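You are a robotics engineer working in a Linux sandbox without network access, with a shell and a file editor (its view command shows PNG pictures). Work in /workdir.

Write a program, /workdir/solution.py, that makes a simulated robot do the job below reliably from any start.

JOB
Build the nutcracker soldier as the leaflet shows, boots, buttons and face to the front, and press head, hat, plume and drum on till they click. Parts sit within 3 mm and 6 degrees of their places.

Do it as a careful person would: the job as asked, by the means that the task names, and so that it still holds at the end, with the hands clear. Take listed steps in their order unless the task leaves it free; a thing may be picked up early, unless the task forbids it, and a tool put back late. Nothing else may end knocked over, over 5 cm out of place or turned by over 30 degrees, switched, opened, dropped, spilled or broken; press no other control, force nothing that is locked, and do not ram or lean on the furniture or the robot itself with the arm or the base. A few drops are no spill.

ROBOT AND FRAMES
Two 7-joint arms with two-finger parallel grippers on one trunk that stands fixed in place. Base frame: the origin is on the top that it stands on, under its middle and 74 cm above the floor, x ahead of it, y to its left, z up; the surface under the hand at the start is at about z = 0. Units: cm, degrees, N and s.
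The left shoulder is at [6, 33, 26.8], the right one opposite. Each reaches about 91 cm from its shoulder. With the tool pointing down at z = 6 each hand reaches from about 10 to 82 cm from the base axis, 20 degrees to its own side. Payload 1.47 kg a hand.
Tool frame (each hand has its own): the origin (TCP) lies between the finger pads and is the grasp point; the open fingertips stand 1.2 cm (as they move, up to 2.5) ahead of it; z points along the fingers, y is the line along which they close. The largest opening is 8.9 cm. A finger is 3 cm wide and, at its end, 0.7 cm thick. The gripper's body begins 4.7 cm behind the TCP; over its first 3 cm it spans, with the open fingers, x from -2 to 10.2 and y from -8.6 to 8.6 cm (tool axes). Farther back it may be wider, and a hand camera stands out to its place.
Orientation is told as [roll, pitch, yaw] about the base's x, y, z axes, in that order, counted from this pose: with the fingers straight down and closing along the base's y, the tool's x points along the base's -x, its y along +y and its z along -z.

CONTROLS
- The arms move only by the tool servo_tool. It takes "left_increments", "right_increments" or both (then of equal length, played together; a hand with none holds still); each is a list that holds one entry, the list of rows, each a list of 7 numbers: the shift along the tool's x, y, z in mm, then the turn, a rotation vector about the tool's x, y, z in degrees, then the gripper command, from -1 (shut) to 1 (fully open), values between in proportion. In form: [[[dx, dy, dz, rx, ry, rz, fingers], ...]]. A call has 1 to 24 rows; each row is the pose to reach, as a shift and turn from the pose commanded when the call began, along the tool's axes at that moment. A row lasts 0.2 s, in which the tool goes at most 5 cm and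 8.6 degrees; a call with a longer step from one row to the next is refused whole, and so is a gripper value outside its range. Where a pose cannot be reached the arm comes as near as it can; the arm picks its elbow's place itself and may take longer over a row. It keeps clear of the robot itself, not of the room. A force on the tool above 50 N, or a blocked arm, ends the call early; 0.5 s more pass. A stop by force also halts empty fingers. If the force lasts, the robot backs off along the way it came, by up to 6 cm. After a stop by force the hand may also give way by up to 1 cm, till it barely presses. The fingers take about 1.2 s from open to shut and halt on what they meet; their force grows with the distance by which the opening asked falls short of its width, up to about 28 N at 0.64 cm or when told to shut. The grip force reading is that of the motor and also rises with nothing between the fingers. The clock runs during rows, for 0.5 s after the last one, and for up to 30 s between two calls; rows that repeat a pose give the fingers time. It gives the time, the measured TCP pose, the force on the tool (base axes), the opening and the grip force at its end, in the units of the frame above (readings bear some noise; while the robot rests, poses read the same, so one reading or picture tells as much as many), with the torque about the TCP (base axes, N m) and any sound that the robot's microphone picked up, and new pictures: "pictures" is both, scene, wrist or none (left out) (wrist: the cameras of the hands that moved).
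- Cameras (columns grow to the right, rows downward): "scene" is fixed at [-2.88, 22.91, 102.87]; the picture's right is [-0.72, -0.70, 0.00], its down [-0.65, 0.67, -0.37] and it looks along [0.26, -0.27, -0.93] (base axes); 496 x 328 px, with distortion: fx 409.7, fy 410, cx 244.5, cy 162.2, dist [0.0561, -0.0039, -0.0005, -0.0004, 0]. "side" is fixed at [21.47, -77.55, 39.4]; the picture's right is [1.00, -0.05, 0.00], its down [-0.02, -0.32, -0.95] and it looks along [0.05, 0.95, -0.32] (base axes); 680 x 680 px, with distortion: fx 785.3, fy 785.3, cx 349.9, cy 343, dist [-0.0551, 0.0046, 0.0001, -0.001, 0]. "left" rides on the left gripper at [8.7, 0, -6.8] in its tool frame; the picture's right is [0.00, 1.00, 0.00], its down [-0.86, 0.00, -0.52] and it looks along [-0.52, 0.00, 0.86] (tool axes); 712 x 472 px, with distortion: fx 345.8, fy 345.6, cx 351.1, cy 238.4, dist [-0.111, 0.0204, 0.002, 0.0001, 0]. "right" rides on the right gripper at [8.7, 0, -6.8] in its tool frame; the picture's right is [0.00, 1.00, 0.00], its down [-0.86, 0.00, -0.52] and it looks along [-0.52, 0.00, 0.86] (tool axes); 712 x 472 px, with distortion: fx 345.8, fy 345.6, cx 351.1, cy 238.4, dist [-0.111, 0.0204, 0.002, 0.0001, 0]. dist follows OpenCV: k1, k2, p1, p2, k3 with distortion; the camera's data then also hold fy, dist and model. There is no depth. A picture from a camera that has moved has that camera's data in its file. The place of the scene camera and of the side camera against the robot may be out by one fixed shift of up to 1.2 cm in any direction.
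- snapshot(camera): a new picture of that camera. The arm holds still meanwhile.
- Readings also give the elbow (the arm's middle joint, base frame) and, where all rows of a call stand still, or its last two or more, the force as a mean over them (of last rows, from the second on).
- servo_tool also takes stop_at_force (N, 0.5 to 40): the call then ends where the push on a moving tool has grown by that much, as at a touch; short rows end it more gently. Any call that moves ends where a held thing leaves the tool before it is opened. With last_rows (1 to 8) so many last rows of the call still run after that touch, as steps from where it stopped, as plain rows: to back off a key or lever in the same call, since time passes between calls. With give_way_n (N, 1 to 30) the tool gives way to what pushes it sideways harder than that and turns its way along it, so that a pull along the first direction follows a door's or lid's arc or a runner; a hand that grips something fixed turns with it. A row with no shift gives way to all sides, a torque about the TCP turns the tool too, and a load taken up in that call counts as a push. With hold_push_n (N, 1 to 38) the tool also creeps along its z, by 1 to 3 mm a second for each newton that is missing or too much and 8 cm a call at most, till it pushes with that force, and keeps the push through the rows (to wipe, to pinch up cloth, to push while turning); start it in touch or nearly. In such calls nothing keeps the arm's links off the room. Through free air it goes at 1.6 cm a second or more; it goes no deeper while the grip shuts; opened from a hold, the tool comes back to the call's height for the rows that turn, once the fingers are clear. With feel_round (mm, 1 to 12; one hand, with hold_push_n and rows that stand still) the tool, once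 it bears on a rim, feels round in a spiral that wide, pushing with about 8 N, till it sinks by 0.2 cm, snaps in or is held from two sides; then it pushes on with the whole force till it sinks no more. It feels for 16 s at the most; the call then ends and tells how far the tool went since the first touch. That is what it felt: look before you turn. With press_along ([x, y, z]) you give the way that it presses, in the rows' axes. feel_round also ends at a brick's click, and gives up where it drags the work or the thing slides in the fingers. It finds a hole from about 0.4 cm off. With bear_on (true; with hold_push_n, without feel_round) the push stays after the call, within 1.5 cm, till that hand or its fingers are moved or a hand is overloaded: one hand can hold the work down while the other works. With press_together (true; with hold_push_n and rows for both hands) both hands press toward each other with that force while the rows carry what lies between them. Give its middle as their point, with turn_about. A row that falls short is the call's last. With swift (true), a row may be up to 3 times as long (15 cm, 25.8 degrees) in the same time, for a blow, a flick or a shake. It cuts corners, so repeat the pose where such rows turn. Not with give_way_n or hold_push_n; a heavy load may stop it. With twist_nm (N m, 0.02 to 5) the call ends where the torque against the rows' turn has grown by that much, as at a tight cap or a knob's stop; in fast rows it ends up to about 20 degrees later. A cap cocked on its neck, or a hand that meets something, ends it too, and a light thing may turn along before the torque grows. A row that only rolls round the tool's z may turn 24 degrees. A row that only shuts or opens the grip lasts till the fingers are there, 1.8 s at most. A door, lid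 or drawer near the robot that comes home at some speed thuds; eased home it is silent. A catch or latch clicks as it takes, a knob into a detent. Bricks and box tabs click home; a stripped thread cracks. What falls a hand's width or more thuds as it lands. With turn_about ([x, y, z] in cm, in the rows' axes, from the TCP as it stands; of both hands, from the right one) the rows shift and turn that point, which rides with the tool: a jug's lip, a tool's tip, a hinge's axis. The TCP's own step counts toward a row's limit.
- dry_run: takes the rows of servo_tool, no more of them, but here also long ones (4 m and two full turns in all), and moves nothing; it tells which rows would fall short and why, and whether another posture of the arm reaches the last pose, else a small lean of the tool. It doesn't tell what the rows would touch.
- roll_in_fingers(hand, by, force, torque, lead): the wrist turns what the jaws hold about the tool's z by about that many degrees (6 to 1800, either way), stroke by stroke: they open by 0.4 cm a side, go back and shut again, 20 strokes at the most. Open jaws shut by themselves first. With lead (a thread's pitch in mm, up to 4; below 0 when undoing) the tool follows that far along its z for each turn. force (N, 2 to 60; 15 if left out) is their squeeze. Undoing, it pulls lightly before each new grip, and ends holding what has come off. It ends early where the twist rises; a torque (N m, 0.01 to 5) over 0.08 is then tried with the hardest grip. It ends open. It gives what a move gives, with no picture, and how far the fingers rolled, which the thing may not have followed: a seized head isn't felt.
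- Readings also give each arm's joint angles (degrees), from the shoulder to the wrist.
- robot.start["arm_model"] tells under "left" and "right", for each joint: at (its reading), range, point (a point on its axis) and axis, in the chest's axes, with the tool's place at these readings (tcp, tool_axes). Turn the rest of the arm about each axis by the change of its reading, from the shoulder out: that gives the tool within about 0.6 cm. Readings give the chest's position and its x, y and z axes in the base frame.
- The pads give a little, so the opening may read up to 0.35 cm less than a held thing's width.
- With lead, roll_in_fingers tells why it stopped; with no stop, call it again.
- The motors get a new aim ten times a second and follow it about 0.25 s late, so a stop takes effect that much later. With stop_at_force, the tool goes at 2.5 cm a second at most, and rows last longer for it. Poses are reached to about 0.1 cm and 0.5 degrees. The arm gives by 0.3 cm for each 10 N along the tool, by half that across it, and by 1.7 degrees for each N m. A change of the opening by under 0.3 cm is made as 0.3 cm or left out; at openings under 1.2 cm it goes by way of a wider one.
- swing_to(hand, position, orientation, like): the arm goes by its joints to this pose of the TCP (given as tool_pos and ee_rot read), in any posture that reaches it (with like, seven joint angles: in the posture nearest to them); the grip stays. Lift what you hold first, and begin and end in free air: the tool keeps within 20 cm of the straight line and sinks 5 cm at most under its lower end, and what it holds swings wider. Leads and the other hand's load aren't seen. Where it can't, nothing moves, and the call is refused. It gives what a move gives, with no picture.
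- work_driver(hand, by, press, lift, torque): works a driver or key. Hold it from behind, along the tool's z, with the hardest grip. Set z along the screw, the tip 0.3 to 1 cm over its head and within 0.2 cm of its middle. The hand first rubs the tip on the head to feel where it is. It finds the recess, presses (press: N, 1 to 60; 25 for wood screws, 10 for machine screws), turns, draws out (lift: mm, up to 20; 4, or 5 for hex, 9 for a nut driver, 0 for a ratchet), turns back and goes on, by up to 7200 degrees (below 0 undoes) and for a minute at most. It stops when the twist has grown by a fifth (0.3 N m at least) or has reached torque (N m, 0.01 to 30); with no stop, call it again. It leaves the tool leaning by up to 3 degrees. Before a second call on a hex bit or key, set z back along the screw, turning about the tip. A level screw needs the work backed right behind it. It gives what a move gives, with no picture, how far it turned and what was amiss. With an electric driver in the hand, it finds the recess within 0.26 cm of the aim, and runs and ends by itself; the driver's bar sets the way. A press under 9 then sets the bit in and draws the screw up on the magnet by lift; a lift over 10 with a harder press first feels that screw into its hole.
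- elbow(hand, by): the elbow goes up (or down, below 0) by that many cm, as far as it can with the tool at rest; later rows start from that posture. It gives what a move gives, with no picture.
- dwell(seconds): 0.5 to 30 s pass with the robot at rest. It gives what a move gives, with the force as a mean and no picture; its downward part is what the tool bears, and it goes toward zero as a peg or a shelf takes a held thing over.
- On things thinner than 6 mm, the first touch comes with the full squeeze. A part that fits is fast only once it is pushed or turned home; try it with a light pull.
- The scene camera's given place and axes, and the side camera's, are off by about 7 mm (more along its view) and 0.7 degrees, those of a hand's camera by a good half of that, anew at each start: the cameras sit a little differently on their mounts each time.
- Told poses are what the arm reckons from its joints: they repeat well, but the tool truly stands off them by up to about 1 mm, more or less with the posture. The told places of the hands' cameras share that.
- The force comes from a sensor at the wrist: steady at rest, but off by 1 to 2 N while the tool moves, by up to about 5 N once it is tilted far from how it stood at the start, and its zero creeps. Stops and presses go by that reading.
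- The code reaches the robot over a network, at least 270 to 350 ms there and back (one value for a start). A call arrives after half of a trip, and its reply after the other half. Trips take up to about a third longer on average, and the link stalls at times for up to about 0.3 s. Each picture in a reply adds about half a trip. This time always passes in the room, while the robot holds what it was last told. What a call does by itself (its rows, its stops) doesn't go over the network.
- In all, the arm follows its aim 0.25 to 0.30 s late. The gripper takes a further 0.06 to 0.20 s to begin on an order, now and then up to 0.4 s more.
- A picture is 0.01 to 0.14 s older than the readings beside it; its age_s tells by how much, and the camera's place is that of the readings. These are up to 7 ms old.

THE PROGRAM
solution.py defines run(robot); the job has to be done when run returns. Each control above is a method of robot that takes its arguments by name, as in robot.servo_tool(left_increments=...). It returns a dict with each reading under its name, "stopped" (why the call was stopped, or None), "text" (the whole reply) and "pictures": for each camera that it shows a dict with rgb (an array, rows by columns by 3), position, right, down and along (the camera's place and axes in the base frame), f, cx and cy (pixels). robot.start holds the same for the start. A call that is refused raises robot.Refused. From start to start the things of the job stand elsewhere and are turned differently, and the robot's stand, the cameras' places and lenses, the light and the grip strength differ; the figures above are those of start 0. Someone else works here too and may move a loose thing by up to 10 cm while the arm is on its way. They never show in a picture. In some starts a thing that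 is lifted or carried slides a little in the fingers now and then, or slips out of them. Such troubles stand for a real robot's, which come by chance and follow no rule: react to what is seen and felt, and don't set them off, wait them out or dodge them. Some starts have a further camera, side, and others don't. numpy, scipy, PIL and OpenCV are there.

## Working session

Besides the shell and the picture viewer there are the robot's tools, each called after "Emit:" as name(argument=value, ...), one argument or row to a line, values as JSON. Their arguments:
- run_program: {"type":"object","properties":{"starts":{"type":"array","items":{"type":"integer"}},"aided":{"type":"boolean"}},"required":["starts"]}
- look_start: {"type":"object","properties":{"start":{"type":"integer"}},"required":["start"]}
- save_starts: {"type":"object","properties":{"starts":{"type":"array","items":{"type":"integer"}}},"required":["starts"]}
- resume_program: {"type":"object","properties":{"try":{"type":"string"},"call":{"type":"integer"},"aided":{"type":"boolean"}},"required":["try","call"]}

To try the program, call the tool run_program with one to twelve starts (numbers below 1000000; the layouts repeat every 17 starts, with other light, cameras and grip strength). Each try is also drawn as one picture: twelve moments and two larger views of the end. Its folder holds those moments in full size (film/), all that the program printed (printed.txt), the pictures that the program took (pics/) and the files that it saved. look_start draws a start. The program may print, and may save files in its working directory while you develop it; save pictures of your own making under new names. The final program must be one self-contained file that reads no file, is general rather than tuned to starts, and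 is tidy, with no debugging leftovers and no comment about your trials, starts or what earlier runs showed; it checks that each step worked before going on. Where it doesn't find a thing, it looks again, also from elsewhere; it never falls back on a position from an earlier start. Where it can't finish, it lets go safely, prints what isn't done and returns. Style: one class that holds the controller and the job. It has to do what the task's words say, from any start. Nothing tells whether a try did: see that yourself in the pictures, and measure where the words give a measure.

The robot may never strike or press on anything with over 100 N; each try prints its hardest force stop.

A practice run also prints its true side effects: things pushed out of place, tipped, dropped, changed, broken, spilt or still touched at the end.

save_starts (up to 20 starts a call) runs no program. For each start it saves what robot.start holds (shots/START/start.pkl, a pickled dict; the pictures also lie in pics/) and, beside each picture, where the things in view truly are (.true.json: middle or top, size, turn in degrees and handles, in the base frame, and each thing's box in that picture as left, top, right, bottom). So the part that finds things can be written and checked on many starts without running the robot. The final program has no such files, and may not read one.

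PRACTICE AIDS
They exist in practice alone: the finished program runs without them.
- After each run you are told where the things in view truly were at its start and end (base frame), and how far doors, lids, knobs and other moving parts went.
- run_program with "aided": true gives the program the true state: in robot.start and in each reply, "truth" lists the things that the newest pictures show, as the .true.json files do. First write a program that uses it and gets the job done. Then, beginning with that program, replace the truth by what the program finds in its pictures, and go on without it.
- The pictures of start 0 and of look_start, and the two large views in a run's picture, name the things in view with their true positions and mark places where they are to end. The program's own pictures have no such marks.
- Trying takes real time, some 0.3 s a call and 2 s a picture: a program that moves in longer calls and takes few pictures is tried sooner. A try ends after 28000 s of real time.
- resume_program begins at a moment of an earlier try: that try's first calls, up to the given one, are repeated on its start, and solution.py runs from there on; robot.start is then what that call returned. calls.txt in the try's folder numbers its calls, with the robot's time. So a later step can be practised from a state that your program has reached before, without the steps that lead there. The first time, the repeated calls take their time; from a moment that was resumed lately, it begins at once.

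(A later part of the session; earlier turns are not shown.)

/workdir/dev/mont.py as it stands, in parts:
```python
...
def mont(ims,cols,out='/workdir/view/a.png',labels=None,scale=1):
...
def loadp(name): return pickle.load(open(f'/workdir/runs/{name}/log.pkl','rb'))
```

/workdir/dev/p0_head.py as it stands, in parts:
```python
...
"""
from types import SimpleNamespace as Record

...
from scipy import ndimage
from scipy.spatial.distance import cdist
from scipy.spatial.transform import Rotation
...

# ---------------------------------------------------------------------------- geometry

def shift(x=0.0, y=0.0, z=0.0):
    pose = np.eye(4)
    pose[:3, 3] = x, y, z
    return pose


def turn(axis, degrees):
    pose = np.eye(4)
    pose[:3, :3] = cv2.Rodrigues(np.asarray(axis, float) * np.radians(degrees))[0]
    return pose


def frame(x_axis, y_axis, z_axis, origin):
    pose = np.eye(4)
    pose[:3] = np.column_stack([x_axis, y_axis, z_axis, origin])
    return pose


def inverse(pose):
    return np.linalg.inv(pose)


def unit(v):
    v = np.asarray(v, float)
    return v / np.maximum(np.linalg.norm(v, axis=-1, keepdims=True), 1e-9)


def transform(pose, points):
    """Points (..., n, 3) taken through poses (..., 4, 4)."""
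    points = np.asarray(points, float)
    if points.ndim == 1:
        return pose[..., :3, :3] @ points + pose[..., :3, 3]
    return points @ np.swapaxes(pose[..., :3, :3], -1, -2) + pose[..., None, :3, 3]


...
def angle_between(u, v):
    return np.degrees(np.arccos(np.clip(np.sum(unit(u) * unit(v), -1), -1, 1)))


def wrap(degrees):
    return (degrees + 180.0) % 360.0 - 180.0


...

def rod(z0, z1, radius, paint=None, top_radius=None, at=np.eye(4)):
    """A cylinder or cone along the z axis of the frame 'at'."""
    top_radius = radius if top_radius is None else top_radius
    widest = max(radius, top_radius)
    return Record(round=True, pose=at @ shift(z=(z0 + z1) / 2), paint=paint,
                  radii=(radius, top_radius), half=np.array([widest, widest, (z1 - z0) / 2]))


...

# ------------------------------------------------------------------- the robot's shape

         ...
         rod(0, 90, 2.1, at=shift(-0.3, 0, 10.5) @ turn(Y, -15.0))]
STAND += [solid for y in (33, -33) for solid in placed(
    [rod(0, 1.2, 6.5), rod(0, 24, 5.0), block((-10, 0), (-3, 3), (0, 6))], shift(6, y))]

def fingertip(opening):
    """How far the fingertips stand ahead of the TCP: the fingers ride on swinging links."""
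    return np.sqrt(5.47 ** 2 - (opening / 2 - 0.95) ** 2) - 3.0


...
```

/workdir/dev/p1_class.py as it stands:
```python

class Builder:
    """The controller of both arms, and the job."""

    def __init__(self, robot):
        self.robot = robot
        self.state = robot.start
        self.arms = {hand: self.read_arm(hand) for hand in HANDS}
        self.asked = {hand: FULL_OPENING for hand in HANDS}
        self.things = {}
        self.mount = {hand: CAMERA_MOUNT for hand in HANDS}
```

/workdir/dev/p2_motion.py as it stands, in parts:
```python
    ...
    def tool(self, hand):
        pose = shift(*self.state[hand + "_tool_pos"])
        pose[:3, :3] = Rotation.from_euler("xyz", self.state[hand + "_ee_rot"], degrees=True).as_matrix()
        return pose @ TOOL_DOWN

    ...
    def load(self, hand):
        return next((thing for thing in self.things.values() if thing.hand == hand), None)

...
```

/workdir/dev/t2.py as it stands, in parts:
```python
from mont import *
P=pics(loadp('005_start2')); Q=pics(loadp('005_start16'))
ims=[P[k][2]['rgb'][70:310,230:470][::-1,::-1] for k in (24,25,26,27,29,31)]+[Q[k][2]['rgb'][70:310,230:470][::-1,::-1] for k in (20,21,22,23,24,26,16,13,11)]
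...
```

View /workdir/view/a.png

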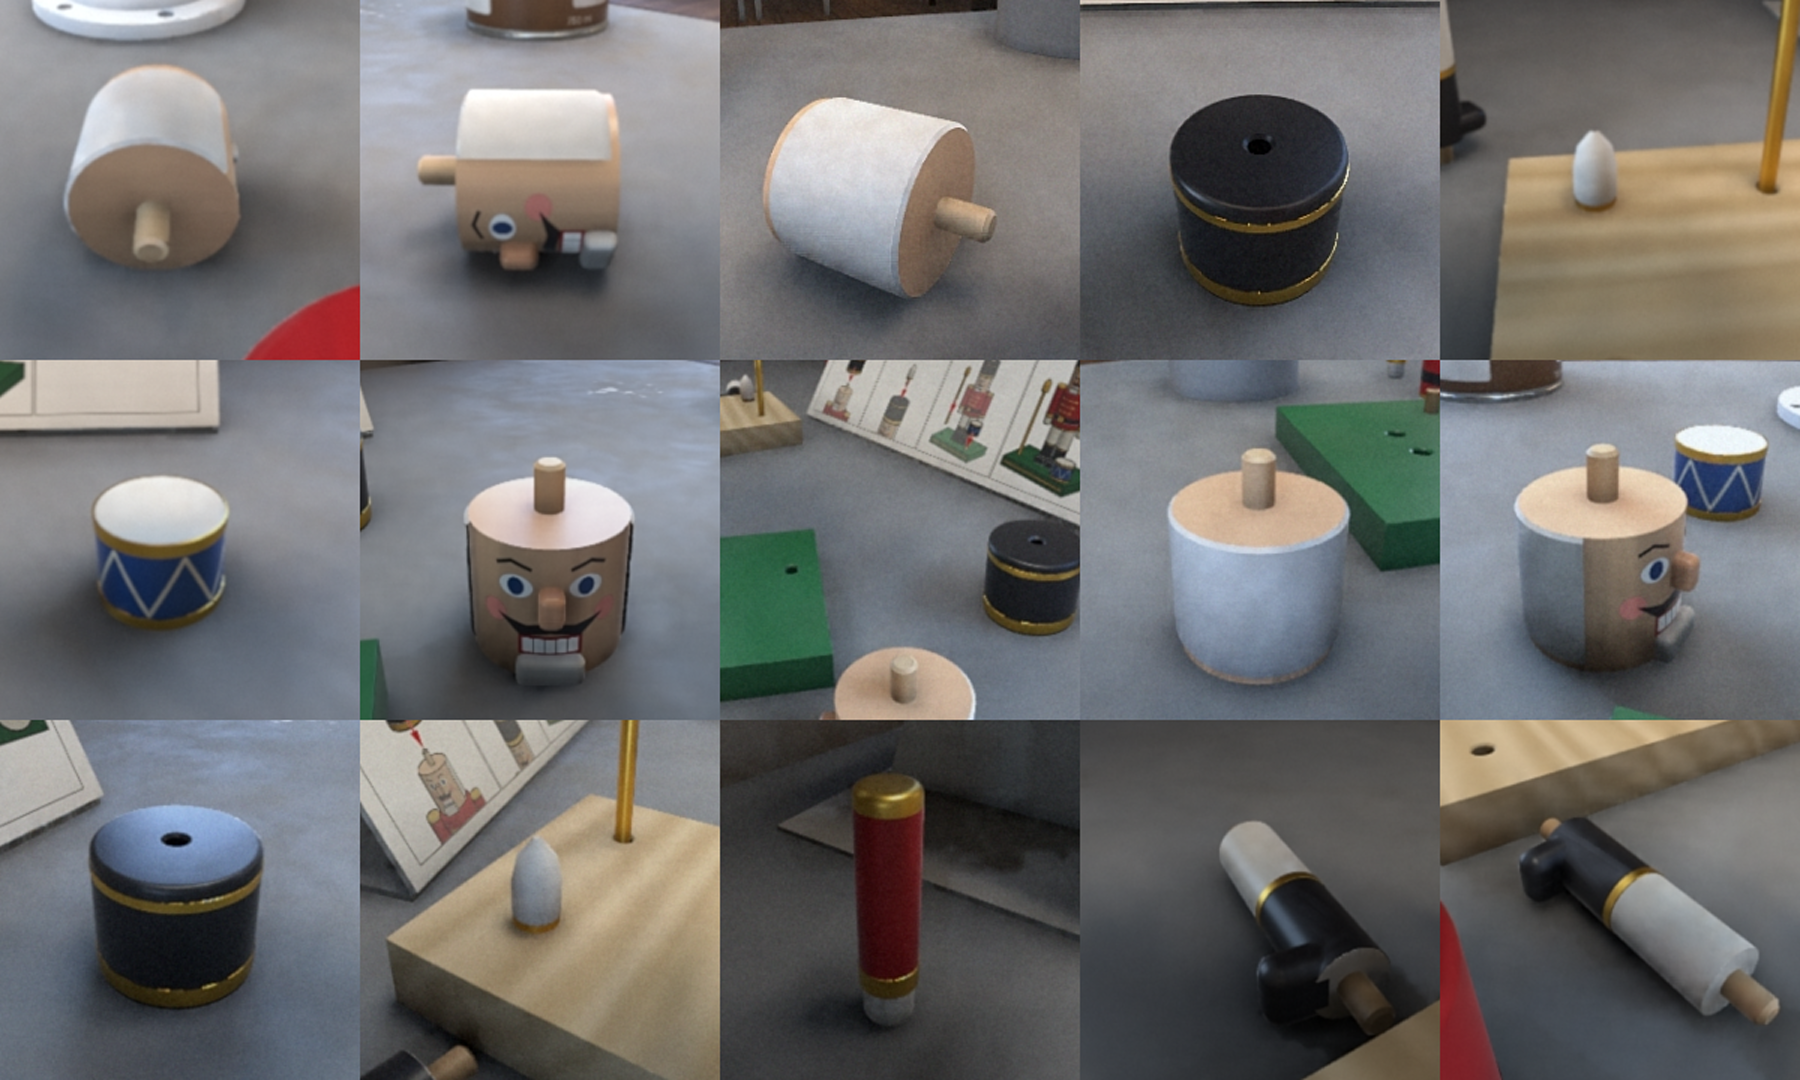

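```bash
cd /workdir/dev; python - <<'E'
s=open('p0_head.py').read()
a=s.index('def rod('); b=s.index("# ------------------------------------------------------------------- the robot's shape")
new='''# ----------------------------------------------------------------------- convex solids

def solid(points, paint):
    """The convex hull of the points, with its planes, edges and triangles."""
    points = np.asarray(points, float)
    hull = ConvexHull(points)
    planes = hull.equations
    face, corner = np.nonzero(hull.neighbors > np.arange(len(planes))[:, None])
    sides = np.stack([planes[face], planes[hull.neighbors[face, corner]]], 1)
    ends = hull.simplices[face[:, None], (corner[:, None] + [1, 2]) % 3]
    bend = angle_between(sides[:, 0, :3], sides[:, 1, :3])
    centre = (points.min(0) + points.max(0)) / 2
    return Record(pose=np.eye(4), paint=paint, points=points, centre=centre,
                  reach=np.linalg.norm(points - centre, axis=1).max(),
                  planes=np.unique(planes.round(5), axis=0).astype(np.float32),
                  ends=points[ends[bend > 0.5]], sides=sides[bend > 0.5], sharp=bend[bend > 0.5] > 55,
                  triangles=points[hull.simplices], normals=planes[:, :3])


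def lathe(profile, paint=ANY, at=np.eye(4), arc=None, sides=28):
    """A profile of (radius, z) turned about the z axis; an arc is counted from the front."""
    if arc is None:
        angles = np.arange(sides) * 2 * np.pi / sides
    else:
        angles = np.radians(np.linspace(*arc, 3 + int((arc[1] - arc[0]) / 12)))
    swell = 2 / (1 + np.cos((angles[1] - angles[0]) / 2))
    return solid(transform(at, [(swell * radius * np.sin(angle), -swell * radius * np.cos(angle), z)
                                for radius, z in profile for angle in angles]), paint)


def rod(z0, z1, radius, paint=ANY, at=np.eye(4), arc=None, sides=28):
    return lathe([(radius, z0), (radius, z1)], paint, at, arc, sides)


def block(xs, ys, zs, paint=ANY, at=np.eye(4), rounding=0.0):
    spans = np.array([xs, ys, zs], float)
    signs = np.array(list(product((-1, 1), repeat=3)))
    corners = spans.mean(1) + signs * ((spans[:, 1] - spans[:, 0]) / 2 - rounding)
    outward = unit(list(product((0, 1), repeat=3))[1:]) * 1.04 if rounding else np.zeros((1, 3))
    return solid(transform(at, (corners[:, None] + rounding * signs[:, None] * outward).reshape(-1, 3)), paint)


def placed(solids, pose):
    return [Record(**{**vars(one), "pose": pose @ one.pose}) for one in solids]


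def distance_to(solids, points, horizon=12.0):
    """Signed distance from points (..., 3) to the nearest solid, cut off at the horizon."""
    flat = points.reshape(-1, 3)
    nearest = np.full(len(flat), horizon)
    if solids:
        centres = np.array([transform(one.pose, one.centre) for one in solids])
        for one, away in zip(solids, cdist(centres, flat)):
            near = np.flatnonzero(away - one.reach < nearest)
            local = (flat[near] - one.pose[:3, 3]) @ one.pose[:3, :3]
            signed = (one.planes[:, :3] @ local.T + one.planes[:, 3:]).max(0)
            nearest[near] = np.minimum(nearest[near], np.maximum(signed, away[near] - one.reach))
    return nearest.reshape(points.shape[:-1])


def cast(solids, camera, spots):
    """Depth, paint and surface normal (camera axes) of what is seen at the spots (n, 2)."""
    rays = np.column_stack([spots, np.ones(len(spots))]).astype(np.float32)
    lengths = np.linalg.norm(rays, axis=1)
    rise = rays @ camera[2, :3]
    depth = -camera[2, 3] / np.minimum(rise, -1e-3)
    on_table = np.abs(transform(camera, rays * depth[:, None])[:, :2] - TABLE_MIDDLE) < TABLE_HALF
    paint = np.where(on_table.all(1), TABLE, ANY)
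    normal = np.tile(camera[2, :3], (len(rays), 1))
    into_camera = inverse(camera)
    for one in solids:
        pose = into_camera @ one.pose
        centre = transform(pose, one.centre)
        near = np.flatnonzero(np.maximum(rays @ centre / lengths, 0) ** 2 > centre @ centre - one.reach ** 2)
        if not len(near):
            continue
        facing = (one.planes[:, :3] @ pose[:3, :3].T).astype(np.float32)
        offset = one.planes[:, 3] - facing @ pose[:3, 3].astype(np.float32)
        nearness = (facing / -np.where(np.abs(offset) < 1e-5, 1e-5, offset)[:, None]) @ rays[near].T
        front = offset > 0
        if not front.any() or front.all():
            continue
        enter = nearness[front].min(0)
        hit = (enter > nearness[~front].max(0)) & (enter * depth[near] > 1)
        depth[near[hit]], paint[near[hit]] = 1 / enter[hit], one.paint
        normal[near[hit]] = facing[front][nearness[front][:, hit].argmin(0)]
    return depth, paint, normal


def outline(one, eye, spacing):
    """Points along a solid's sharp edges and its silhouette from the eye, with their directions."""
    facing = one.sides @ np.append(transform(inverse(one.pose), eye), 1) > 0
    ends = one.ends[(facing[:, 0] != facing[:, 1]) | (facing.all(1) & one.sharp)]
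    lengths = np.linalg.norm(ends[:, 1] - ends[:, 0], axis=1)
    stations = np.arange(spacing / 2, lengths.sum(), spacing)
    edge = np.searchsorted(np.cumsum(lengths), stations)
    along = unit(ends[edge, 1] - ends[edge, 0])
    points = ends[edge, 1] - (np.cumsum(lengths)[edge] - stations)[:, None] * along
    return transform(one.pose, points), along @ one.pose[:3, :3].T


'''
s=s[:a]+new+s[b:]
s=s.replace("from types import","from itertools import product\nfrom types import").replace("from scipy.spatial.distance","from scipy.spatial import ConvexHull\nfrom scipy.spatial.distance")
s=s.replace("\n\n\n# ---------------------------------------------------------------------------- geometry","""
TABLE_MIDDLE, TABLE_HALF = np.array([28.0, 8.0]), np.array([40.0, 58.0])
TABLE, ANY, GREEN, RED, BLUE, BLACK, WHITE, GOLD, WOOD, HOLE = range(10)


# ---------------------------------------------------------------------------- geometry""")
s=s.replace("""STAND += [solid for y in (33, -33) for solid in placed(
    [rod(0, 1.2, 6.5), rod(0, 24, 5.0), block((-10, 0), (-3, 3), (0, 6))], shift(6, y))]""","""STAND += [one for y in (33, -33) for one in placed(
    [rod(0, 1.2, 6.5), rod(0, 24, 5.0), block((-10, 0), (-3, 3), (0, 6))], shift(6, y))]""")
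s=s.rstrip('\n')+'''


def hand_solids(opening):
    """What a hand hides from a camera, in the tool frame."""
    tip, half = fingertip(opening), opening / 2
    solids = [block((-2.3, 3.1), (-5.2, 5.2), (-22, -4.5)), block((3, 11.4), (-2, 2), (-12, -9.5))]
    for side in (-1, 1):
        solids.append(block((-1.6, 1.6), sorted(side * np.array([half - 0.1, half + 0.8])), (tip - 4, tip + 0.1)))
        solids.append(block((-1.1, 1.1), sorted(side * np.array([half, half + 1.5])), (tip - 4, tip - 0.7)))
        solids.append(block((-1.7, 1.7), sorted(side * np.array([half, half + 3.6])), (-6, tip - 3.1)))
    return solids


'''
open('p0_head.py','w').write(s)
E
cat > shapes0.py <<'E'
from core import *
D0=dict(
 plinth=dict(hx=7,hy=5.2,top=1.8,lx=1.2,ly=.6,lr=.46,sx=-5.5,sy=-1.3,sr=.4,dx=4.3,dy=-3,pr=.4,pt=3.1,pc=.1,gx=6.6,g0=.75,g1=1.1),
 leg=dict(pr=.4,pc=.1,z1=1.3,r=1.0,z2=4.4,z3=4.7,rb=1.04,z4=8.3,top=9.6,fx=.7,fy=2.15,f0=1.3,f1=2.5,fr=.4,rt=1.0),
 coat=dict(r=2.52,top=6.4,sh=.35,hem=.2,rh=2.58,b0=.9,b1=1.8,pr=.4,pc=.1,pt=7.7,hz=4.8,hr=.48,kx=.55,k0=.85,k1=1.85,ky=2.66,z1=3,z2=4,z3=5,ba=32,br=.25),
 arm=dict(rw=.62,w0=.3,z1=1.,z2=1.5,rc=.78,r=.75,r2=.8,z3=6.8,rk=.84,top=7.4,k=.25,pz=5.9,pa=15,pl=2.45,pr=.4,pc=.1),
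 head=dict(r=2.05,top=3.8,b=.2,rh=2.12,h0=.3,h1=3.8,ha=85,pr=.4,pc=.1,pt=5.1,nx=.3,ny=2.7,n0=1.7,n1=2.7,nr=.2,bx=.9,by=2.45,b0=.05,b1=.75,br=.2,ea=25,ez=2.45,er=.22,t0=.85,t1=1.25,ta=22),
 hat=dict(r=2.22,r2=2.25,top=3.8,sh=.25,g1=.45,rg=2.3,g2=2.9,g3=3.2,hr=.42),
 plume=dict(pr=.3,z1=1.2,rc=.55,z2=1.45,r0=.55,r1=.7,za=2.2,r2=.6,zb=3.,r3=.35,zc=3.6,r4=.08,top=3.9),
 staff=dict(r=.3,z1=13.5,r0=.35,r1=.7,za=14.2,r2=.6,zb=14.8,r3=.15,top=15.6),
 drum=dict(r=1.72,rg=1.8,g1=.35,g2=2.4,top=2.75,rw=1.68),
 rack=dict(hx=6,hy=10,top=2.4),
)
def peg(z0,z1,r,c,at=np.eye(4)):
    return lathe([(r,z0),(r,z1-np.sign(z1-z0)*c),(r-c,z1)],WOOD,at,sides=16)
def spot(r,angle,z,size,paint):
    a=np.linspace(0,2*np.pi,12,endpoint=False)
    ring=[(np.radians(angle)+size*np.cos(t)/r,z+size*np.sin(t)) for t in a]
    P=[(r*np.sin(u),-r*np.cos(u),w) for u,w in ring]+[((r+.01)*np.sin(np.radians(angle)),-(r+.01)*np.cos(np.radians(angle)),z+k*size*.8) for k in(-1,1)]
    return solid(P,paint)
def rounded(r,z,k,up=1): return [(r,z-up*k),(r-.134*k,z-up*k*.5),(r-.5*k,z-up*k*.134),(r-k,z)]
def build(kind,d):
    d=Record(**d)
    if kind=='plinth':
        return [block((-d.hx,d.hx),(-d.hy,d.hy),(0,d.top),GREEN),block((-d.gx,d.gx),(-d.hy-.02,-d.hy+.1),(d.g0,d.g1),GOLD),
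          peg(d.top,d.pt,d.pr,d.pc,shift(d.dx,d.dy))]+[rod(d.top-.1,d.top+.003,r,HOLE,shift(x,y),sides=16) for x,y,r in((d.lx,d.ly,d.lr),(-d.lx,d.ly,d.lr),(d.sx,d.sy,d.sr))]
    if kind=='leg':
        return [peg(d.z1,0,d.pr,d.pc),peg(d.z4,d.top,d.pr,d.pc),rod(d.z1+.01,d.z2,d.r,BLACK),rod(d.z1,d.z1+.1,d.r-.01,WHITE),rod(d.z2,d.z3,d.rb,GOLD),rod(d.z3,d.z4,d.rt,WHITE),
          block((-d.fx,d.fx),(-d.fy,-.3),(d.f0,d.f1),BLACK,rounding=d.fr)]
    if kind=='coat':
        return [lathe([(d.r,0)]+rounded(d.r,d.top,d.sh),RED),rod(0.01,d.hem,d.rh,GOLD),rod(d.b0,d.b1,d.r+.02,BLACK),peg(d.top,d.pt,d.pr,d.pc),
          block((-d.kx,d.kx),(-d.ky,-2.3),(d.k0,d.k1),GOLD)]+[spot(d.r+.02,a,d.hz,d.hr,HOLE) for a in(90,-90)]+[spot(d.r+.02,a,z,d.br,GOLD) for a in(d.ba,-d.ba) for z in(d.z1,d.z2,d.z3)]
    if kind=='arm':
        return [lathe(rounded(d.rw,0,d.w0,-1)+[(d.rw,d.z1)],WHITE),rod(d.z1,d.z2,d.rc,GOLD),lathe([(d.r,d.z2),(d.r2,d.z3)],RED),lathe([(d.rk,d.z3)]+rounded(d.rk,d.top,d.k),GOLD),
          peg(.6,d.pl,d.pr,d.pc,shift(z=d.pz)@turn(Y,-90-d.pa))]
    if kind=='head':
        return [lathe(rounded(d.r,0,d.b,-1)+[(d.r,d.top)],WOOD),rod(d.h0,d.h1-.01,d.rh,WHITE,arc=(d.ha,360-d.ha)),peg(d.top,d.pt,d.pr,d.pc),
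          block((-d.nx,d.nx),(-d.ny,-1.7),(d.n0,d.n1),WOOD,rounding=d.nr),block((-d.bx,d.bx),(-d.by,-1.5),(d.b0,d.b1),WHITE,rounding=d.br),rod(d.t0,d.t1,d.r+.02,WHITE,arc=(-d.ta,d.ta))]+[spot(d.r+.02,a,d.ez,d.er,BLUE) for a in(d.ea,-d.ea)]
    if kind=='hat':
        return [lathe([(d.r,0)]+rounded(d.r2,d.top,d.sh),BLACK),rod(0.01,d.g1,d.rg,GOLD),rod(d.g2,d.g3,d.rg,GOLD),rod(d.top-.1,d.top+.003,d.hr,HOLE,sides=16)]
    if kind=='plume':
        return [peg(d.z1,0,d.pr,.08),rod(d.z1,d.z2,d.rc,GOLD,sides=16),lathe([(d.r0,d.z2),(d.r1,d.za),(d.r2,d.zb),(d.r3,d.zc),(d.r4,d.top)],WHITE,sides=16)]
    if kind=='staff':
        return [rod(0,d.z1,d.r,GOLD,sides=16),lathe([(d.r0,d.z1),(d.r1,d.za),(d.r2,d.zb),(d.r3,d.top)],GOLD,sides=16)]
    if kind=='drum':
        return [rod(0,d.g2,d.r,BLUE),rod(0.01,d.g1,d.rg,GOLD),rod(d.g2,d.top,d.rg,GOLD),rod(d.g2,d.top+.02,d.rw,WHITE)]
    if kind=='rack':
        return [block((-d.hx,d.hx),(-d.hy,d.hy),(0,d.top),WOOD)]
E
cat p0_head.py p1_class.py p2_motion.py > core.py; python -c "
from shapes0 import *
import time;t=time.time()
for k in D0: print(k,[len(s.planes) for s in build(k,D0[k])])
print(time.time()-t)"; python - <<'E'
import json
print(json.load(open('/workdir/shots/2/pics/000_scene.true.json')).keys())
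print(json.load(open('/workdir/shots/2/pics/000_scene.true.json'))['things'][1])
print({k:v for k,v in json.load(open('/workdir/shots/2/pics/000_scene.true.json')).items() if k!='things'})
E
```

```text
plinth [6, 6, 34, 18, 18, 18]
leg [34, 34, 30, 30, 30, 30, 78]
coat [114, 30, 30, 34, 6, 16, 16, 18, 18, 18, 18, 18, 18]
arm [114, 30, 30, 114, 34]
head [114, 20, 34, 78, 78, 8, 18, 18]
hat [114, 30, 30, 18]
plume [34, 18, 66]
staff [18, 50]
drum [30, 30, 30, 30]
rack [6]
0.09537363052368164
dict_keys(['time_s', 'things'])
{'name': 'booted leg', 'centre': [26.0, 45.7, 1.1], 'size': [2.1, 3.2, 9.6], 'yaw': -149.0, 'tilt': 100, 'foot_top_z': [-1.3, 3.5], 'box': [94, 239, 122, 280]}
{'time_s': 0.0}
```

```bash
cd /workdir/dev; cat > vis0.py <<'E'
from shapes0 import *
from mont import mont,loadp
import pickle
def tool_of(r,h):
    P=shift(*r[h+'_tool_pos']); P[:3,:3]=Rotation.from_euler('xyz',r[h+'_ee_rot'],degrees=True).as_matrix(); return P@TOOL_DOWN
def told_cam(p):
    C=frame(p['right'],p['down'],p['along'],p['position']); C[:3,:3]=Rotation.from_matrix(C[:3,:3]).as_matrix(); return C
def views_of(log,use='cam'):
    V=[]
    for t,r in log:
        for c,p in r.get('pictures',{}).items():
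            v=Record(tag=t,hand=c,rgb=p['rgb'],f=np.array([p['f'],p['fy']]),c=np.array([p['cx'],p['cy']]),dist=p['dist'],told=told_cam(p),dev=np.eye(4),robot=[])
            if c in HANDS:
                v.tool=tool_of(r,c); v.robot=placed(hand_solids(r[c+'_opening']),v.tool)
                if use=='tool': v.told=v.tool@shift(8.62,0,-6.84)@CAMERA_MOUNT[:,:]@shift() @ np.eye(4) if False else v.tool@shift(-.08,0,-.04)@CAMERA_MOUNT
            V.append(v)
    return V
def pixels(v,s):
    k1,k2,p1,p2,k3=v.dist; x,y=s[...,0],s[...,1]; r=x*x+y*y; d=1+r*(k1+r*(k2+r*k3))
    return np.stack([x*d+2*p1*x*y+p2*(r+2*x*x),y*d+p1*(r+2*y*y)+2*p2*x*y],-1)*v.f+v.c
def twist(x):
    T=np.eye(4); T[:3,:3]=cv2.Rodrigues(np.array(x[3:],float))[0]; T[:3,3]=x[:3]; return T
def untwist(T): return np.concatenate([T[:3,3],cv2.Rodrigues(T[:3,:3].copy())[0].ravel()])
def model_edges(solids,scene,v,cam,step=4):
    eye=cam[:3,3]; px=1/v.f[0]; inv=inverse(cam)
    sp=step*px*np.linalg.norm(transform(solids[0].pose,solids[0].centre)-eye)
    O=[outline(s,eye,sp) for s in solids]
    P=np.vstack([o[0] for o in O]); T=np.vstack([o[1] for o in O]); I=np.concatenate([np.full(len(o[0]),k) for k,o in enumerate(O)])
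    Pc=transform(inv,P); Tc=T@cam[:3,:3]; s=Pc[:,:2]/np.maximum(Pc[:,2:],.1); uv=pixels(v,s)
    ok=(Pc[:,2]>3)&(np.abs(s)<1.25).all(1)&(uv>6).all(1)&(uv<np.array(v.rgb.shape[1::-1])-7).all(1)
    P,Pc,Tc,s,I=P[ok],Pc[ok],Tc[ok],s[ok],I[ok]
    t=unit(Tc[:,:2]-s*Tc[:,2:]); n=t[:,::-1]*[1,-1]
    off=np.array([-1.8,-.4,0,.4,1.8])
    d,pa,no=cast(scene,cam,(s[:,None]+off[:,None]*n[:,None]*px).reshape(-1,2)); d=d.reshape(-1,5); pa=pa.reshape(-1,5); no=no.reshape(-1,5,3)
    ok=(d[:,2]>Pc[:,2]-.12)&(pa[:,0]==pa[:,1])&(pa[:,3]==pa[:,4])&((pa[:,1]!=pa[:,3])|(angle_between(no[:,1],no[:,3])>60)|(abs(d[:,1]-d[:,3])>1.))
    return Record(P=P[ok],s=s[ok],n=n[ok],paints=pa[ok][:,[0,4]],I=I[ok])
def search(v,e,R):
    px=1/v.f[0]; off=np.arange(-R-3,R+3.01,.5); t=e.n[:,::-1]*[-1,1]
    S=e.s[:,None,None]+px*(off[None,:,None,None]*e.n[:,None,None]+np.array([-1.2,0,1.2])[None,None,:,None]*t[:,None,None])
    uv=pixels(v,S).astype('f4').reshape(len(e.s),-1,2)
    if not hasattr(v,'f32'): v.f32=v.rgb.astype('f4')
    prof=cv2.remap(v.f32,uv[...,0],uv[...,1],cv2.INTER_CUBIC,borderMode=cv2.BORDER_REPLICATE).reshape(len(e.s),-1,3,3).mean(2)
    g=np.linalg.norm(ndimage.gaussian_filter1d(prof,1.6,axis=1,order=1),axis=2)*2
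    rel=g/(prof.mean(2)+30)
    peak=(g>=np.roll(g,1,1))&(g>np.roll(g,-1,1))&(abs(off)<=R)
    sc=peak*np.minimum(rel,.1)*np.exp(-.5*(off/(.7*R))**2)
    k=sc.argmax(1).clip(1,len(off)-2); i=np.arange(len(k)); a,b,c=g[i,k-1],g[i,k],g[i,k+1]
    o=off[k]+.25*(a-c)/np.minimum(a-2*b+c,-1e-6)
    e.w=np.clip((rel[i,k]-.015)/.04,0,1)*(sc[i,k]>0); e.o=o; e.found=e.s+px*o.clip(-R,R)[:,None]*e.n
    return e
def draw(v,E,box=None,sc=3):
    uv=np.vstack([pixels(v,e.s) for e in E]); lo=np.maximum(uv.min(0)-10,0).astype(int); hi=(uv.max(0)+10).astype(int)
    if box: m=((lo+hi)//2); lo=np.maximum(m-box//2,0); hi=lo+box
    im=v.rgb[lo[1]:hi[1],lo[0]:hi[0]]; im=(255*(im/255.)**.7).astype('u1'); im=cv2.resize(im,None,fx=sc,fy=sc,interpolation=cv2.INTER_CUBIC)
    for e in E:
        for p,w,o in zip(pixels(v,e.s),e.w,e.o):
            q=((p-lo+.5)*sc-.5)*16; cv2.circle(im,(int(q[0]),int(q[1])),16,(0,255,255) if w>.3 and abs(o)<.7 else (255,0,255) if w>.3 else (255,255,0),-1,cv2.LINE_AA,4)
    return np.ascontiguousarray(im[::-1,::-1])
E
cat > dims.py <<'E'
from vis0 import *
import sys,json,os,copy
KIND={'plinth':'plinth','leg':'leg','coat':'coat','arm':'arm','head':'head','hat plume':'plume','soldier hat':'hat','staff':'staff','drum':'drum','rack':'rack'}
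def kind_of(n): return next((k for w,k in KIND.items() if w in n),None)
HALF=dict(plinth=0,leg=4.8,coat=3.85,arm=3.7,head=2.55,plume=1.95,hat=1.9,staff=7.8,drum=1.4,rack=0)
OFF=dict(leg=(0,-.55),arm=(-.8,0),head=(0,-.3))
def things_of(T):
    out=[]
    for t in T:
        k=kind_of(t['name'])
        if not k: continue
        P=shift(*t['centre'])@turn(Z,t['yaw'])@turn(X,t['tilt'] if t['tilt']>2 else 0)
        P=P@shift(-OFF.get(k,(0,0))[0],-OFF.get(k,(0,0))[1],-HALF[k])
        if k in('plinth','rack'): P[2,3]=0
        out.append(Record(kind=k,pose=P,flat=t['tilt']<2 and k not in('staff','plume'),t=t))
    return out
class Run:
    def __init__(s,name,use):
        L=loadp(name); s.V=views_of(L,use); s.T=things_of(L[0][1]['truth']); s.mount={h:np.eye(4) for h in HANDS+('scene','side')}
    def cam(s,v): return v.told@s.mount[v.hand]@v.dev
def rows(e,pose,cam,f):
    P=transform(pose,e.L); Pc=transform(inverse(cam),P); sp=Pc[:,:2]/Pc[:,2:]
    r=((e.found-sp)*e.n).sum(1)*f; gc=np.column_stack([e.n,-(e.n*sp).sum(1)])/Pc[:,2:]*f
    gl=gc@cam[:3,:3].T@pose[:3,:3]
    return r,np.hstack([gl,np.cross(e.L,gl)]),-np.hstack([gc,np.cross(Pc,gc)]),gl
def dim_jac(kind,d,keys,S):
    out=[]
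    for k in keys:
        S2=build(kind,{**d,k:d[k]+1e-3}); out.append([(b.points-a.points)/1e-3 if a.points.shape==b.points.shape else a.points*0 for a,b in zip(S,S2)])
    return [np.stack([o[i] for o in out],-1) for i in range(len(S))]
def solve(runs,D,R,free=(),kinds=None,far=30,devs=(.06,.1),iters=3,verbose=False,sigma=.7):
    S={k:build(k,D[k]) for k in D}; idx={}; n=0
    def slot(key,m=6):
        nonlocal n
        if key not in idx: idx[key]=slice(n,n+m); n+=m
        return idx[key]
    DJ={k:dim_jac(k,D[k],list(D[k]),S[k]) for k in free}; obs=[]
    for k in free: slot(k,len(D[k]))
    for run in runs:
        scene=[s for t in run.T if not getattr(t,'off',0) for s in placed(S[t.kind],t.pose)]+STAND
        for v in run.V:
            if v.hand not in HANDS: continue
            cam=run.cam(v); v.E={}
            for t in run.T:
                if getattr(t,'off',0) or kinds and t.kind not in kinds: continue
                c=transform(inverse(cam)@t.pose,[0,0,HALF[t.kind]])
                if c[2]<4 or np.linalg.norm(c)>far*(1.6 if t.kind in('plinth','rack') else 1) or abs(c[0]/c[2])>1.1 or abs(c[1]/c[2])>.8: continue
                e=model_edges(placed(S[t.kind],t.pose),scene+v.robot,v,cam)
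                if len(e.s)<10: continue
                search(v,e,R); e.L=transform(inverse(t.pose),e.P); v.E[id(t)]=e
                if t.kind in free:
                    e.dJ=np.zeros((len(e.L),3,len(D[t.kind])))
                    for i in np.unique(e.I):
                        so=S[t.kind][i]; m=e.I==i; A,B=so.ends[:,0],so.ends[:,1]; Q=e.L[m][:,None]
                        u=(((Q-A)*(B-A)).sum(-1)/((B-A)**2).sum(-1)).clip(0,1); j=np.linalg.norm(A+u[...,None]*(B-A)-Q,axis=-1).argmin(1); u=u[np.arange(len(j)),j][:,None,None]
                        ia=cdist(A[j],so.points).argmin(1); ib=cdist(B[j],so.points).argmin(1)
                        e.dJ[m]=DJ[t.kind][i][ia]*(1-u)+DJ[t.kind][i][ib]*u
                obs.append((run,v,t,e)); slot(id(t)); slot(id(v)); slot((id(run),v.hand))
    dd={k:np.zeros(len(D[k])) for k in free}
    for it in range(iters):
        H=np.zeros((n,n)); b=np.zeros(n); allr=[]
        for run,v,t,e in obs:
            r,Jt,Jc,gl=rows(e,t.pose,run.cam(v),v.f[0]); J=[Jt,Jc,Jc]; ii=[idx[id(t)],idx[id(v)],idx[(id(run),v.hand)]]
            if t.kind in free: Jd=np.einsum('ni,nik->nk',gl,e.dJ); J.append(Jd); ii.append(idx[t.kind]); r=r-Jd@dd[t.kind]
            J=np.hstack(J); ii=np.concatenate([np.arange(n)[i] for i in ii]); w=e.w/(1+(r/max(R/(3+2*it),.6))**2)**1.5/sigma**2
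            H[np.ix_(ii,ii)]+=J.T@(w[:,None]*J); b[ii]+=J.T@(w*r); allr.append(r[e.w>.5]); e.r=r
        def prior(sl,x,sig): H[sl,sl]+=np.diag(1/np.array(sig)**2); b[sl]-=x/np.array(sig)**2
        for run in runs:
            for h in HANDS:
                if (id(run),h) in idx: prior(idx[id(run),h],untwist(run.mount[h]),[.4]*3+[.007]*3)
            for v in run.V:
                if id(v) in idx: prior(idx[id(v)],untwist(v.dev),[devs[0]]*3+[np.radians(devs[1])]*3)
            for t in run.T:
                if id(t) in idx:
                    if t.flat: prior(idx[id(t)],np.array([0,0,t.pose[2,3],t.pose[2,1],-t.pose[2,0],0]),[.5,.5,.005,.001,.001,.1])
                    else: prior(idx[id(t)],np.zeros(6),[.3,.3,.3,.05,.05,.1])
        for k in free:
            prior(idx[k],np.array([D[k][q]-D0[k][q] for q in D[k]])+dd[k],[5 if D0[k][q]>9.9 and q[-1]=='a' else .15 for q in D[k]]); 
            H[idx[k],idx[k]]+=np.diag([.1 if D0[k][q]>9.9 and q[-1]=='a' else 100 for q in D[k]])
        x=np.linalg.solve(H,b)
        for run in runs:
            for h in HANDS:
                if (id(run),h) in idx: run.mount[h]=run.mount[h]@twist(x[idx[id(run),h]])
            for v in run.V:
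                if id(v) in idx: v.dev=v.dev@twist(x[idx[id(v)]])
            for t in run.T:
                if id(t) in idx: t.pose=t.pose@twist(x[idx[id(t)]])
        for k in free: dd[k]+=x[idx[k]]
    for k in free: D[k]={q:float(D[k][q]+z) for q,z in zip(D[k],dd[k])}
    r=np.concatenate(allr); print('R',R,'n',len(r),'mad %.2f'%np.median(abs(r)),'in %.2f'%(abs(r)<1).mean())
def report(run):
    for h in HANDS: x=untwist(run.mount[h]); print(h,np.round(x[:3],2),np.round(np.degrees(x[3:]),2))
    X_=np.array([untwist(v.dev) for v in run.V if v.hand in HANDS]); print('dev',np.round(X_[:,:3].std(0),3),np.round(np.degrees(X_[:,3:].std(0)),3))
    for t in run.T:
        c=transform(t.pose,[*OFF.get(t.kind,(0,0)),HALF[t.kind]]); print(' ',t.kind,np.round(c-t.t['centre'],2),'dyaw %.1f'%wrap(np.degrees(np.arctan2(t.pose[1,0],t.pose[0,0]))-t.t['yaw']),'tilt %.1f'%angle_between(t.pose[:3,2],Z))
def show(runs,kind,maxd=22,box=170,sc=2.5,cols=4,n=8,out='/workdir/view/a.png'):
    ims=[]
    for run in runs:
        for v in run.V:
            for t in run.T:
                if t.kind==kind and id(t) in getattr(v,'E',{}):
                    d=np.linalg.norm(transform(t.pose,[0,0,HALF[kind]])-v.told[:3,3]); e=v.E[id(t)]
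                    if d<maxd: ims.append((-len(e.s),draw(v,[e],box,sc)))
    ims.sort(key=lambda a:a[0]); mont([i[1] for i in ims[:n]],cols,out=out)
E
cat > t3.py <<'E'
from dims import *
import time
for use in ('cam','tool'):
    D=copy.deepcopy(D0); runs=[Run('005_start16',use),Run('005_start2',use)]
    t=time.time()
    for R in (20,12,6): solve(runs,D,R,kinds=('plinth','rack'),devs=(.01,.02))
    for R in (8,5,3,2,2): solve(runs,D,R,kinds=('plinth','rack'),free=('plinth','rack'))
    print(time.time()-t)
    for r in runs: report(r)
    print({k:round(v,2) for k,v in D['plinth'].items()},D['rack'])
    for r in runs:
        for v in r.V: v.__dict__.pop('f32',0)
    pickle.dump((runs,D),open(f'fit_{use}.pkl','wb'))
show(runs,'plinth',box=340,sc=1.7,cols=3,n=6)
E
python t3.py | grep -v "^  [a-oq-z]\|plume"
```

```text
R 20 n 13413 mad 1.01 in 0.50
R 12 n 12567 mad 0.46 in 0.67
R 6 n 12340 mad 0.36 in 0.74
R 8 n 12881 mad 0.26 in 0.76
R 5 n 12386 mad 0.20 in 0.84
R 3 n 11525 mad 0.17 in 0.89
R 2 n 11212 mad 0.16 in 0.92
R 2 n 11398 mad 0.16 in 0.92
4.897784471511841
left [ 0.06 -0.19  0.46] [ 0.02 -0.13 -0.44]
right [0.26 0.12 0.1 ] [-0.26  0.02 -0.31]
dev [0.043 0.045 0.045] [0.054 0.061 0.075]
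  plinth [-0.01  0.03 -1.6 ] dyaw 0.5 tilt 0.1
left [0.16 0.21 0.46] [-0.33 -0.08 -0.21]
right [-0.48 -0.03 -0.04] [ 0.05  0.23 -0.14]
dev [0.056 0.036 0.058] [0.047 0.045 0.06 ]
  plinth [ 0.01 -0.1  -1.6 ] dyaw 0.1 tilt 0.1
{'hx': 6.99, 'hy': 5.2, 'top': 1.76, 'lx': 1.25, 'ly': 0.79, 'lr': 0.42, 'sx': -5.57, 'sy': -1.19, 'sr': 0.32, 'dx': 4.3, 'dy': -2.82, 'pr': 0.4, 'pt': 3.09, 'pc': 0.1, 'gx': 6.63, 'g0': 0.93, 'g1': 1.08} {'hx': 6.006676479568322, 'hy': 10.007484808046648, 'top': 2.374881615098338}
R 20 n 13473 mad 0.95 in 0.51
R 12 n 12807 mad 0.46 in 0.67
R 6 n 12346 mad 0.36 in 0.74
R 8 n 12821 mad 0.26 in 0.76
R 5 n 12444 mad 0.20 in 0.83
R 3 n 11964 mad 0.18 in 0.88
R 2 n 11563 mad 0.17 in 0.91
R 2 n 11555 mad 0.17 in 0.92
4.606739282608032
left [ 0.03 -0.2   0.37] [ 0.01 -0.07 -0.47]
right [0.26 0.11 0.1 ] [-0.3   0.08 -0.31]
dev [0.028 0.041 0.044] [0.045 0.052 0.07 ]
  plinth [-0.02 -0.   -1.6 ] dyaw 0.5 tilt 0.0
left [0.17 0.19 0.41] [-0.4  -0.04 -0.31]
right [-0.46  0.01  0.01] [ 0.06  0.27 -0.19]
dev [0.055 0.034 0.049] [0.06  0.05  0.078]
  plinth [-0.01 -0.08 -1.6 ] dyaw 0.2 tilt 0.1
{'hx': 6.99, 'hy': 5.2, 'top': 1.76, 'lx': 1.24, 'ly': 0.79, 'lr': 0.42, 'sx': -5.57, 'sy': -1.19, 'sr': 0.32, 'dx': 4.31, 'dy': -2.82, 'pr': 0.4, 'pt': 3.1, 'pc': 0.1, 'gx': 6.62, 'g0': 0.94, 'g1': 1.08} {'hx': 6.01540243998479, 'hy': 10.01942147722042, 'top': 2.378127537494335}
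```

View /workdir/view/a.png

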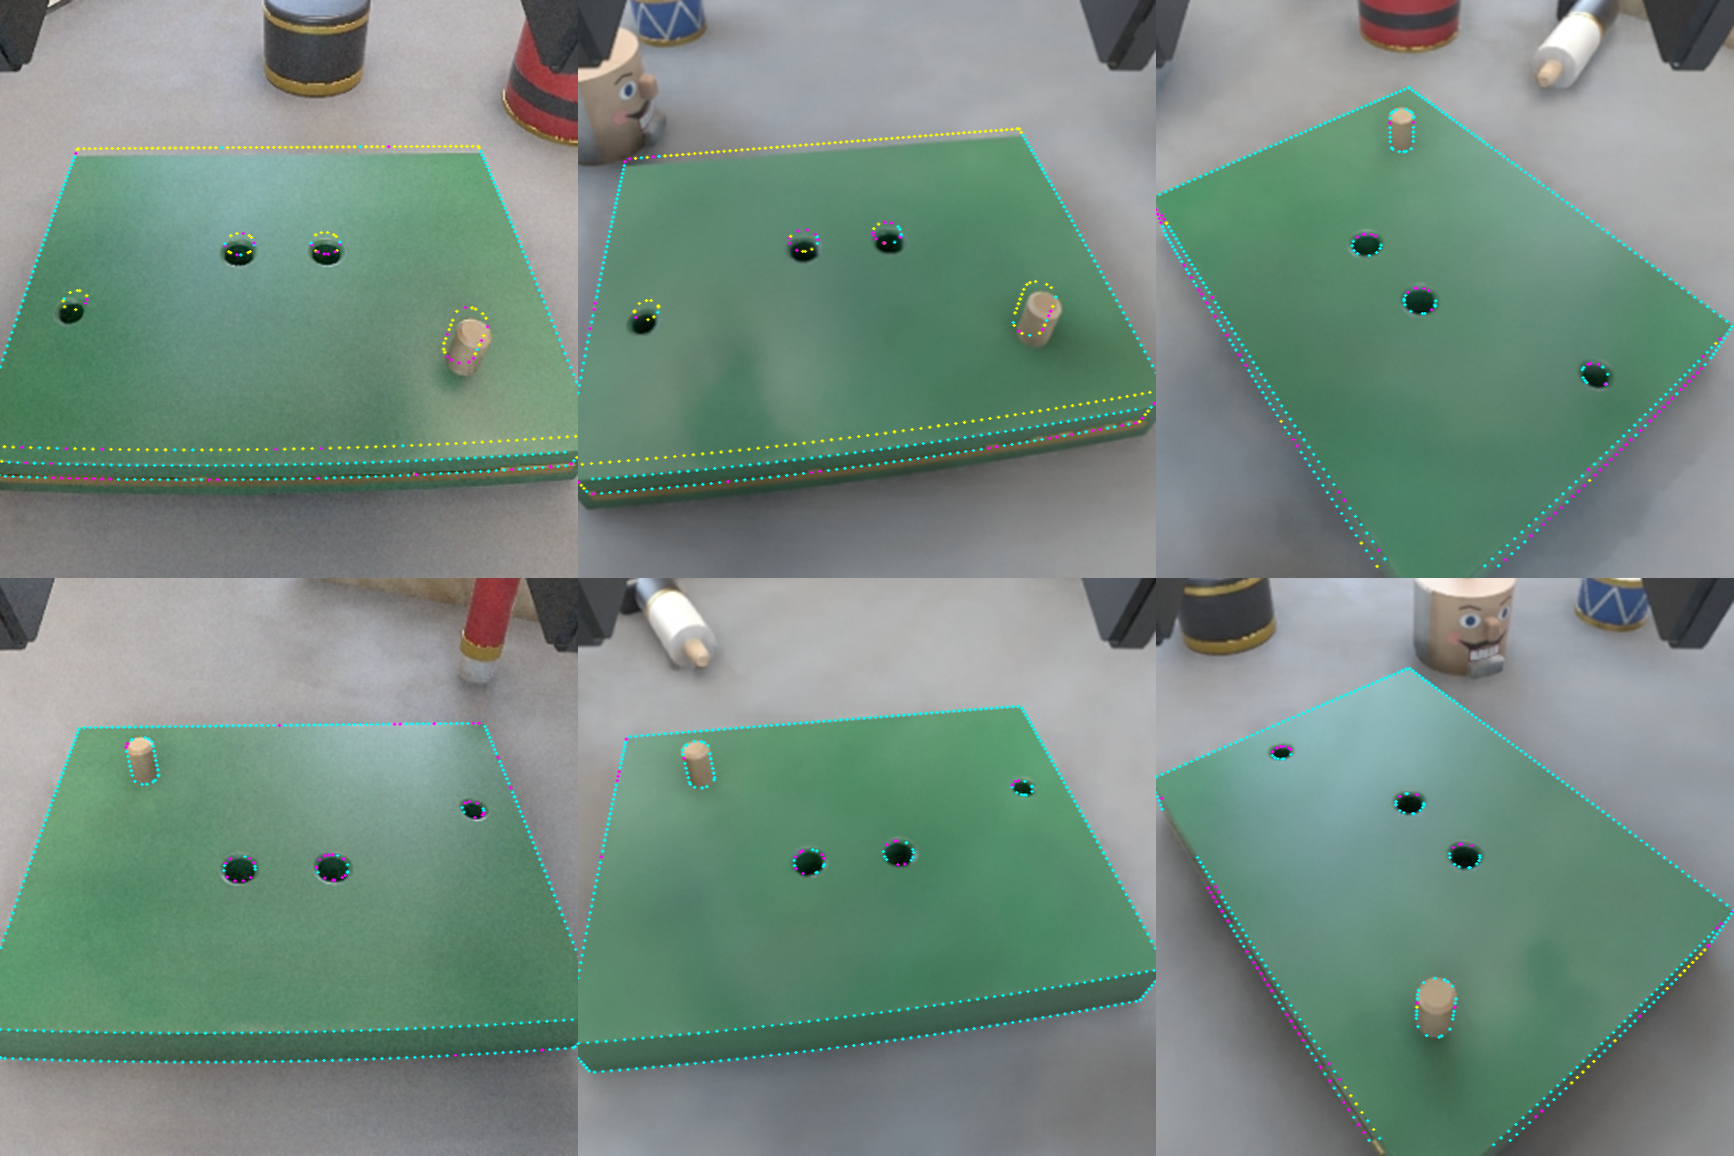

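```bash
cd /workdir/dev; sed -i 's/lx=1.2,ly=.6,lr=.46,sx=-5.5,sy=-1.3,sr=.4,dx=4.3,dy=-3,/lx=1.25,ly=.8,lr=.44,sx=-5.6,sy=-1.2,sr=.34,dx=4.3,dy=-2.8,/; s/g0=.75,g1=1.1/g0=.7,g1=1.1/' shapes0.py
cat > t3.py <<'E'
from dims import *
import time
for use in ('cam','tool'):
    D=copy.deepcopy(D0); runs=[Run('005_start16',use),Run('005_start2',use)]
    t=time.time()
    for R in (20,12,8,6,4,3): solve(runs,D,R,kinds=('plinth','rack'),devs=(.005,.01))
    for R in (3,2,2): solve(runs,D,R,kinds=('plinth','rack'),free=('plinth','rack'),devs=(.04,.06))
    for r in runs: report(r)
    print({k:round(v,2) for k,v in D['plinth'].items()},D['rack'])
    for r in runs:
        for v in r.V: v.__dict__.pop('f32',0)
    pickle.dump((runs,D),open(f'fit_{use}.pkl','wb'))
ims=[]
for r in runs:
  for t in r.T:
    if t.kind in('leg','arm','head'):
      vs=sorted([v for v in r.V if v.hand in HANDS and t.t['name'] in v.tag],key=lambda v:np.linalg.norm(transform(inverse(r.cam(v)),t.t['centre'])-[0,0,12]))
      for v in vs[:2]:
        S=placed(build(t.kind,D[t.kind]),t.pose); e=model_edges(S,S,v,r.cam(v)); 
        if len(e.s)>5: search(v,e,2); ims.append(draw(v,[e],200,1.6))
mont(ims,6)
E
python t3.py | grep -v "^  [a-oq-z]\|plume"
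```

```text
R 20 n 13350 mad 1.16 in 0.47
R 12 n 12608 mad 0.54 in 0.65
R 8 n 12658 mad 0.44 in 0.72
R 6 n 12537 mad 0.41 in 0.73
R 4 n 12223 mad 0.38 in 0.77
R 3 n 11893 mad 0.37 in 0.79
R 3 n 11802 mad 0.20 in 0.86
R 2 n 11722 mad 0.17 in 0.91
R 2 n 11743 mad 0.16 in 0.91
left [ 0.04 -0.19  0.51] [ 0.01 -0.15 -0.36]
right [0.27 0.14 0.14] [-0.28  0.02 -0.26]
dev [0.036 0.028 0.035] [0.039 0.049 0.041]
  plinth [ 0.01  0.08 -1.6 ] dyaw 0.4 tilt 0.1
left [0.16 0.25 0.53] [-0.3  -0.14 -0.13]
right [-0.5  -0.03  0.01] [ 0.06  0.23 -0.11]
dev [0.04  0.027 0.027] [0.026 0.043 0.026]
  plinth [ 0.04 -0.07 -1.6 ] dyaw 0.0 tilt 0.0
{'hx': 6.99, 'hy': 5.19, 'top': 1.77, 'lx': 1.24, 'ly': 0.8, 'lr': 0.43, 'sx': -5.58, 'sy': -1.19, 'sr': 0.33, 'dx': 4.3, 'dy': -2.8, 'pr': 0.39, 'pt': 3.1, 'pc': 0.1, 'gx': 6.64, 'g0': 0.63, 'g1': 1.08} {'hx': 5.993816794011843, 'hy': 9.986659926261142, 'top': 2.3737935737696607}
R 20 n 13432 mad 1.07 in 0.48
R 12 n 12713 mad 0.46 in 0.68
R 8 n 12557 mad 0.39 in 0.73
R 6 n 12515 mad 0.34 in 0.77
R 4 n 12359 mad 0.32 in 0.80
R 3 n 12113 mad 0.30 in 0.82
R 3 n 12242 mad 0.18 in 0.88
R 2 n 11974 mad 0.16 in 0.91
R 2 n 11971 mad 0.16 in 0.91
left [ 0.02 -0.2   0.42] [ 0.01 -0.08 -0.42]
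right [0.27 0.14 0.14] [-0.28  0.06 -0.28]
dev [0.018 0.015 0.017] [0.03  0.028 0.039]
  plinth [-0.    0.04 -1.6 ] dyaw 0.5 tilt 0.1
left [0.15 0.22 0.49] [-0.37 -0.   -0.26]
right [-0.47  0.01  0.04] [ 0.08  0.23 -0.15]
dev [0.026 0.021 0.031] [0.026 0.024 0.035]
  plinth [-0.01 -0.04 -1.6 ] dyaw 0.1 tilt 0.0
{'hx': 6.99, 'hy': 5.19, 'top': 1.76, 'lx': 1.24, 'ly': 0.8, 'lr': 0.43, 'sx': -5.58, 'sy': -1.19, 'sr': 0.33, 'dx': 4.3, 'dy': -2.81, 'pr': 0.4, 'pt': 3.09, 'pc': 0.09, 'gx': 6.64, 'g0': 0.63, 'g1': 1.08} {'hx': 6.0075039612457255, 'hy': 10.007678442285746, 'top': 2.376989761615733}
```

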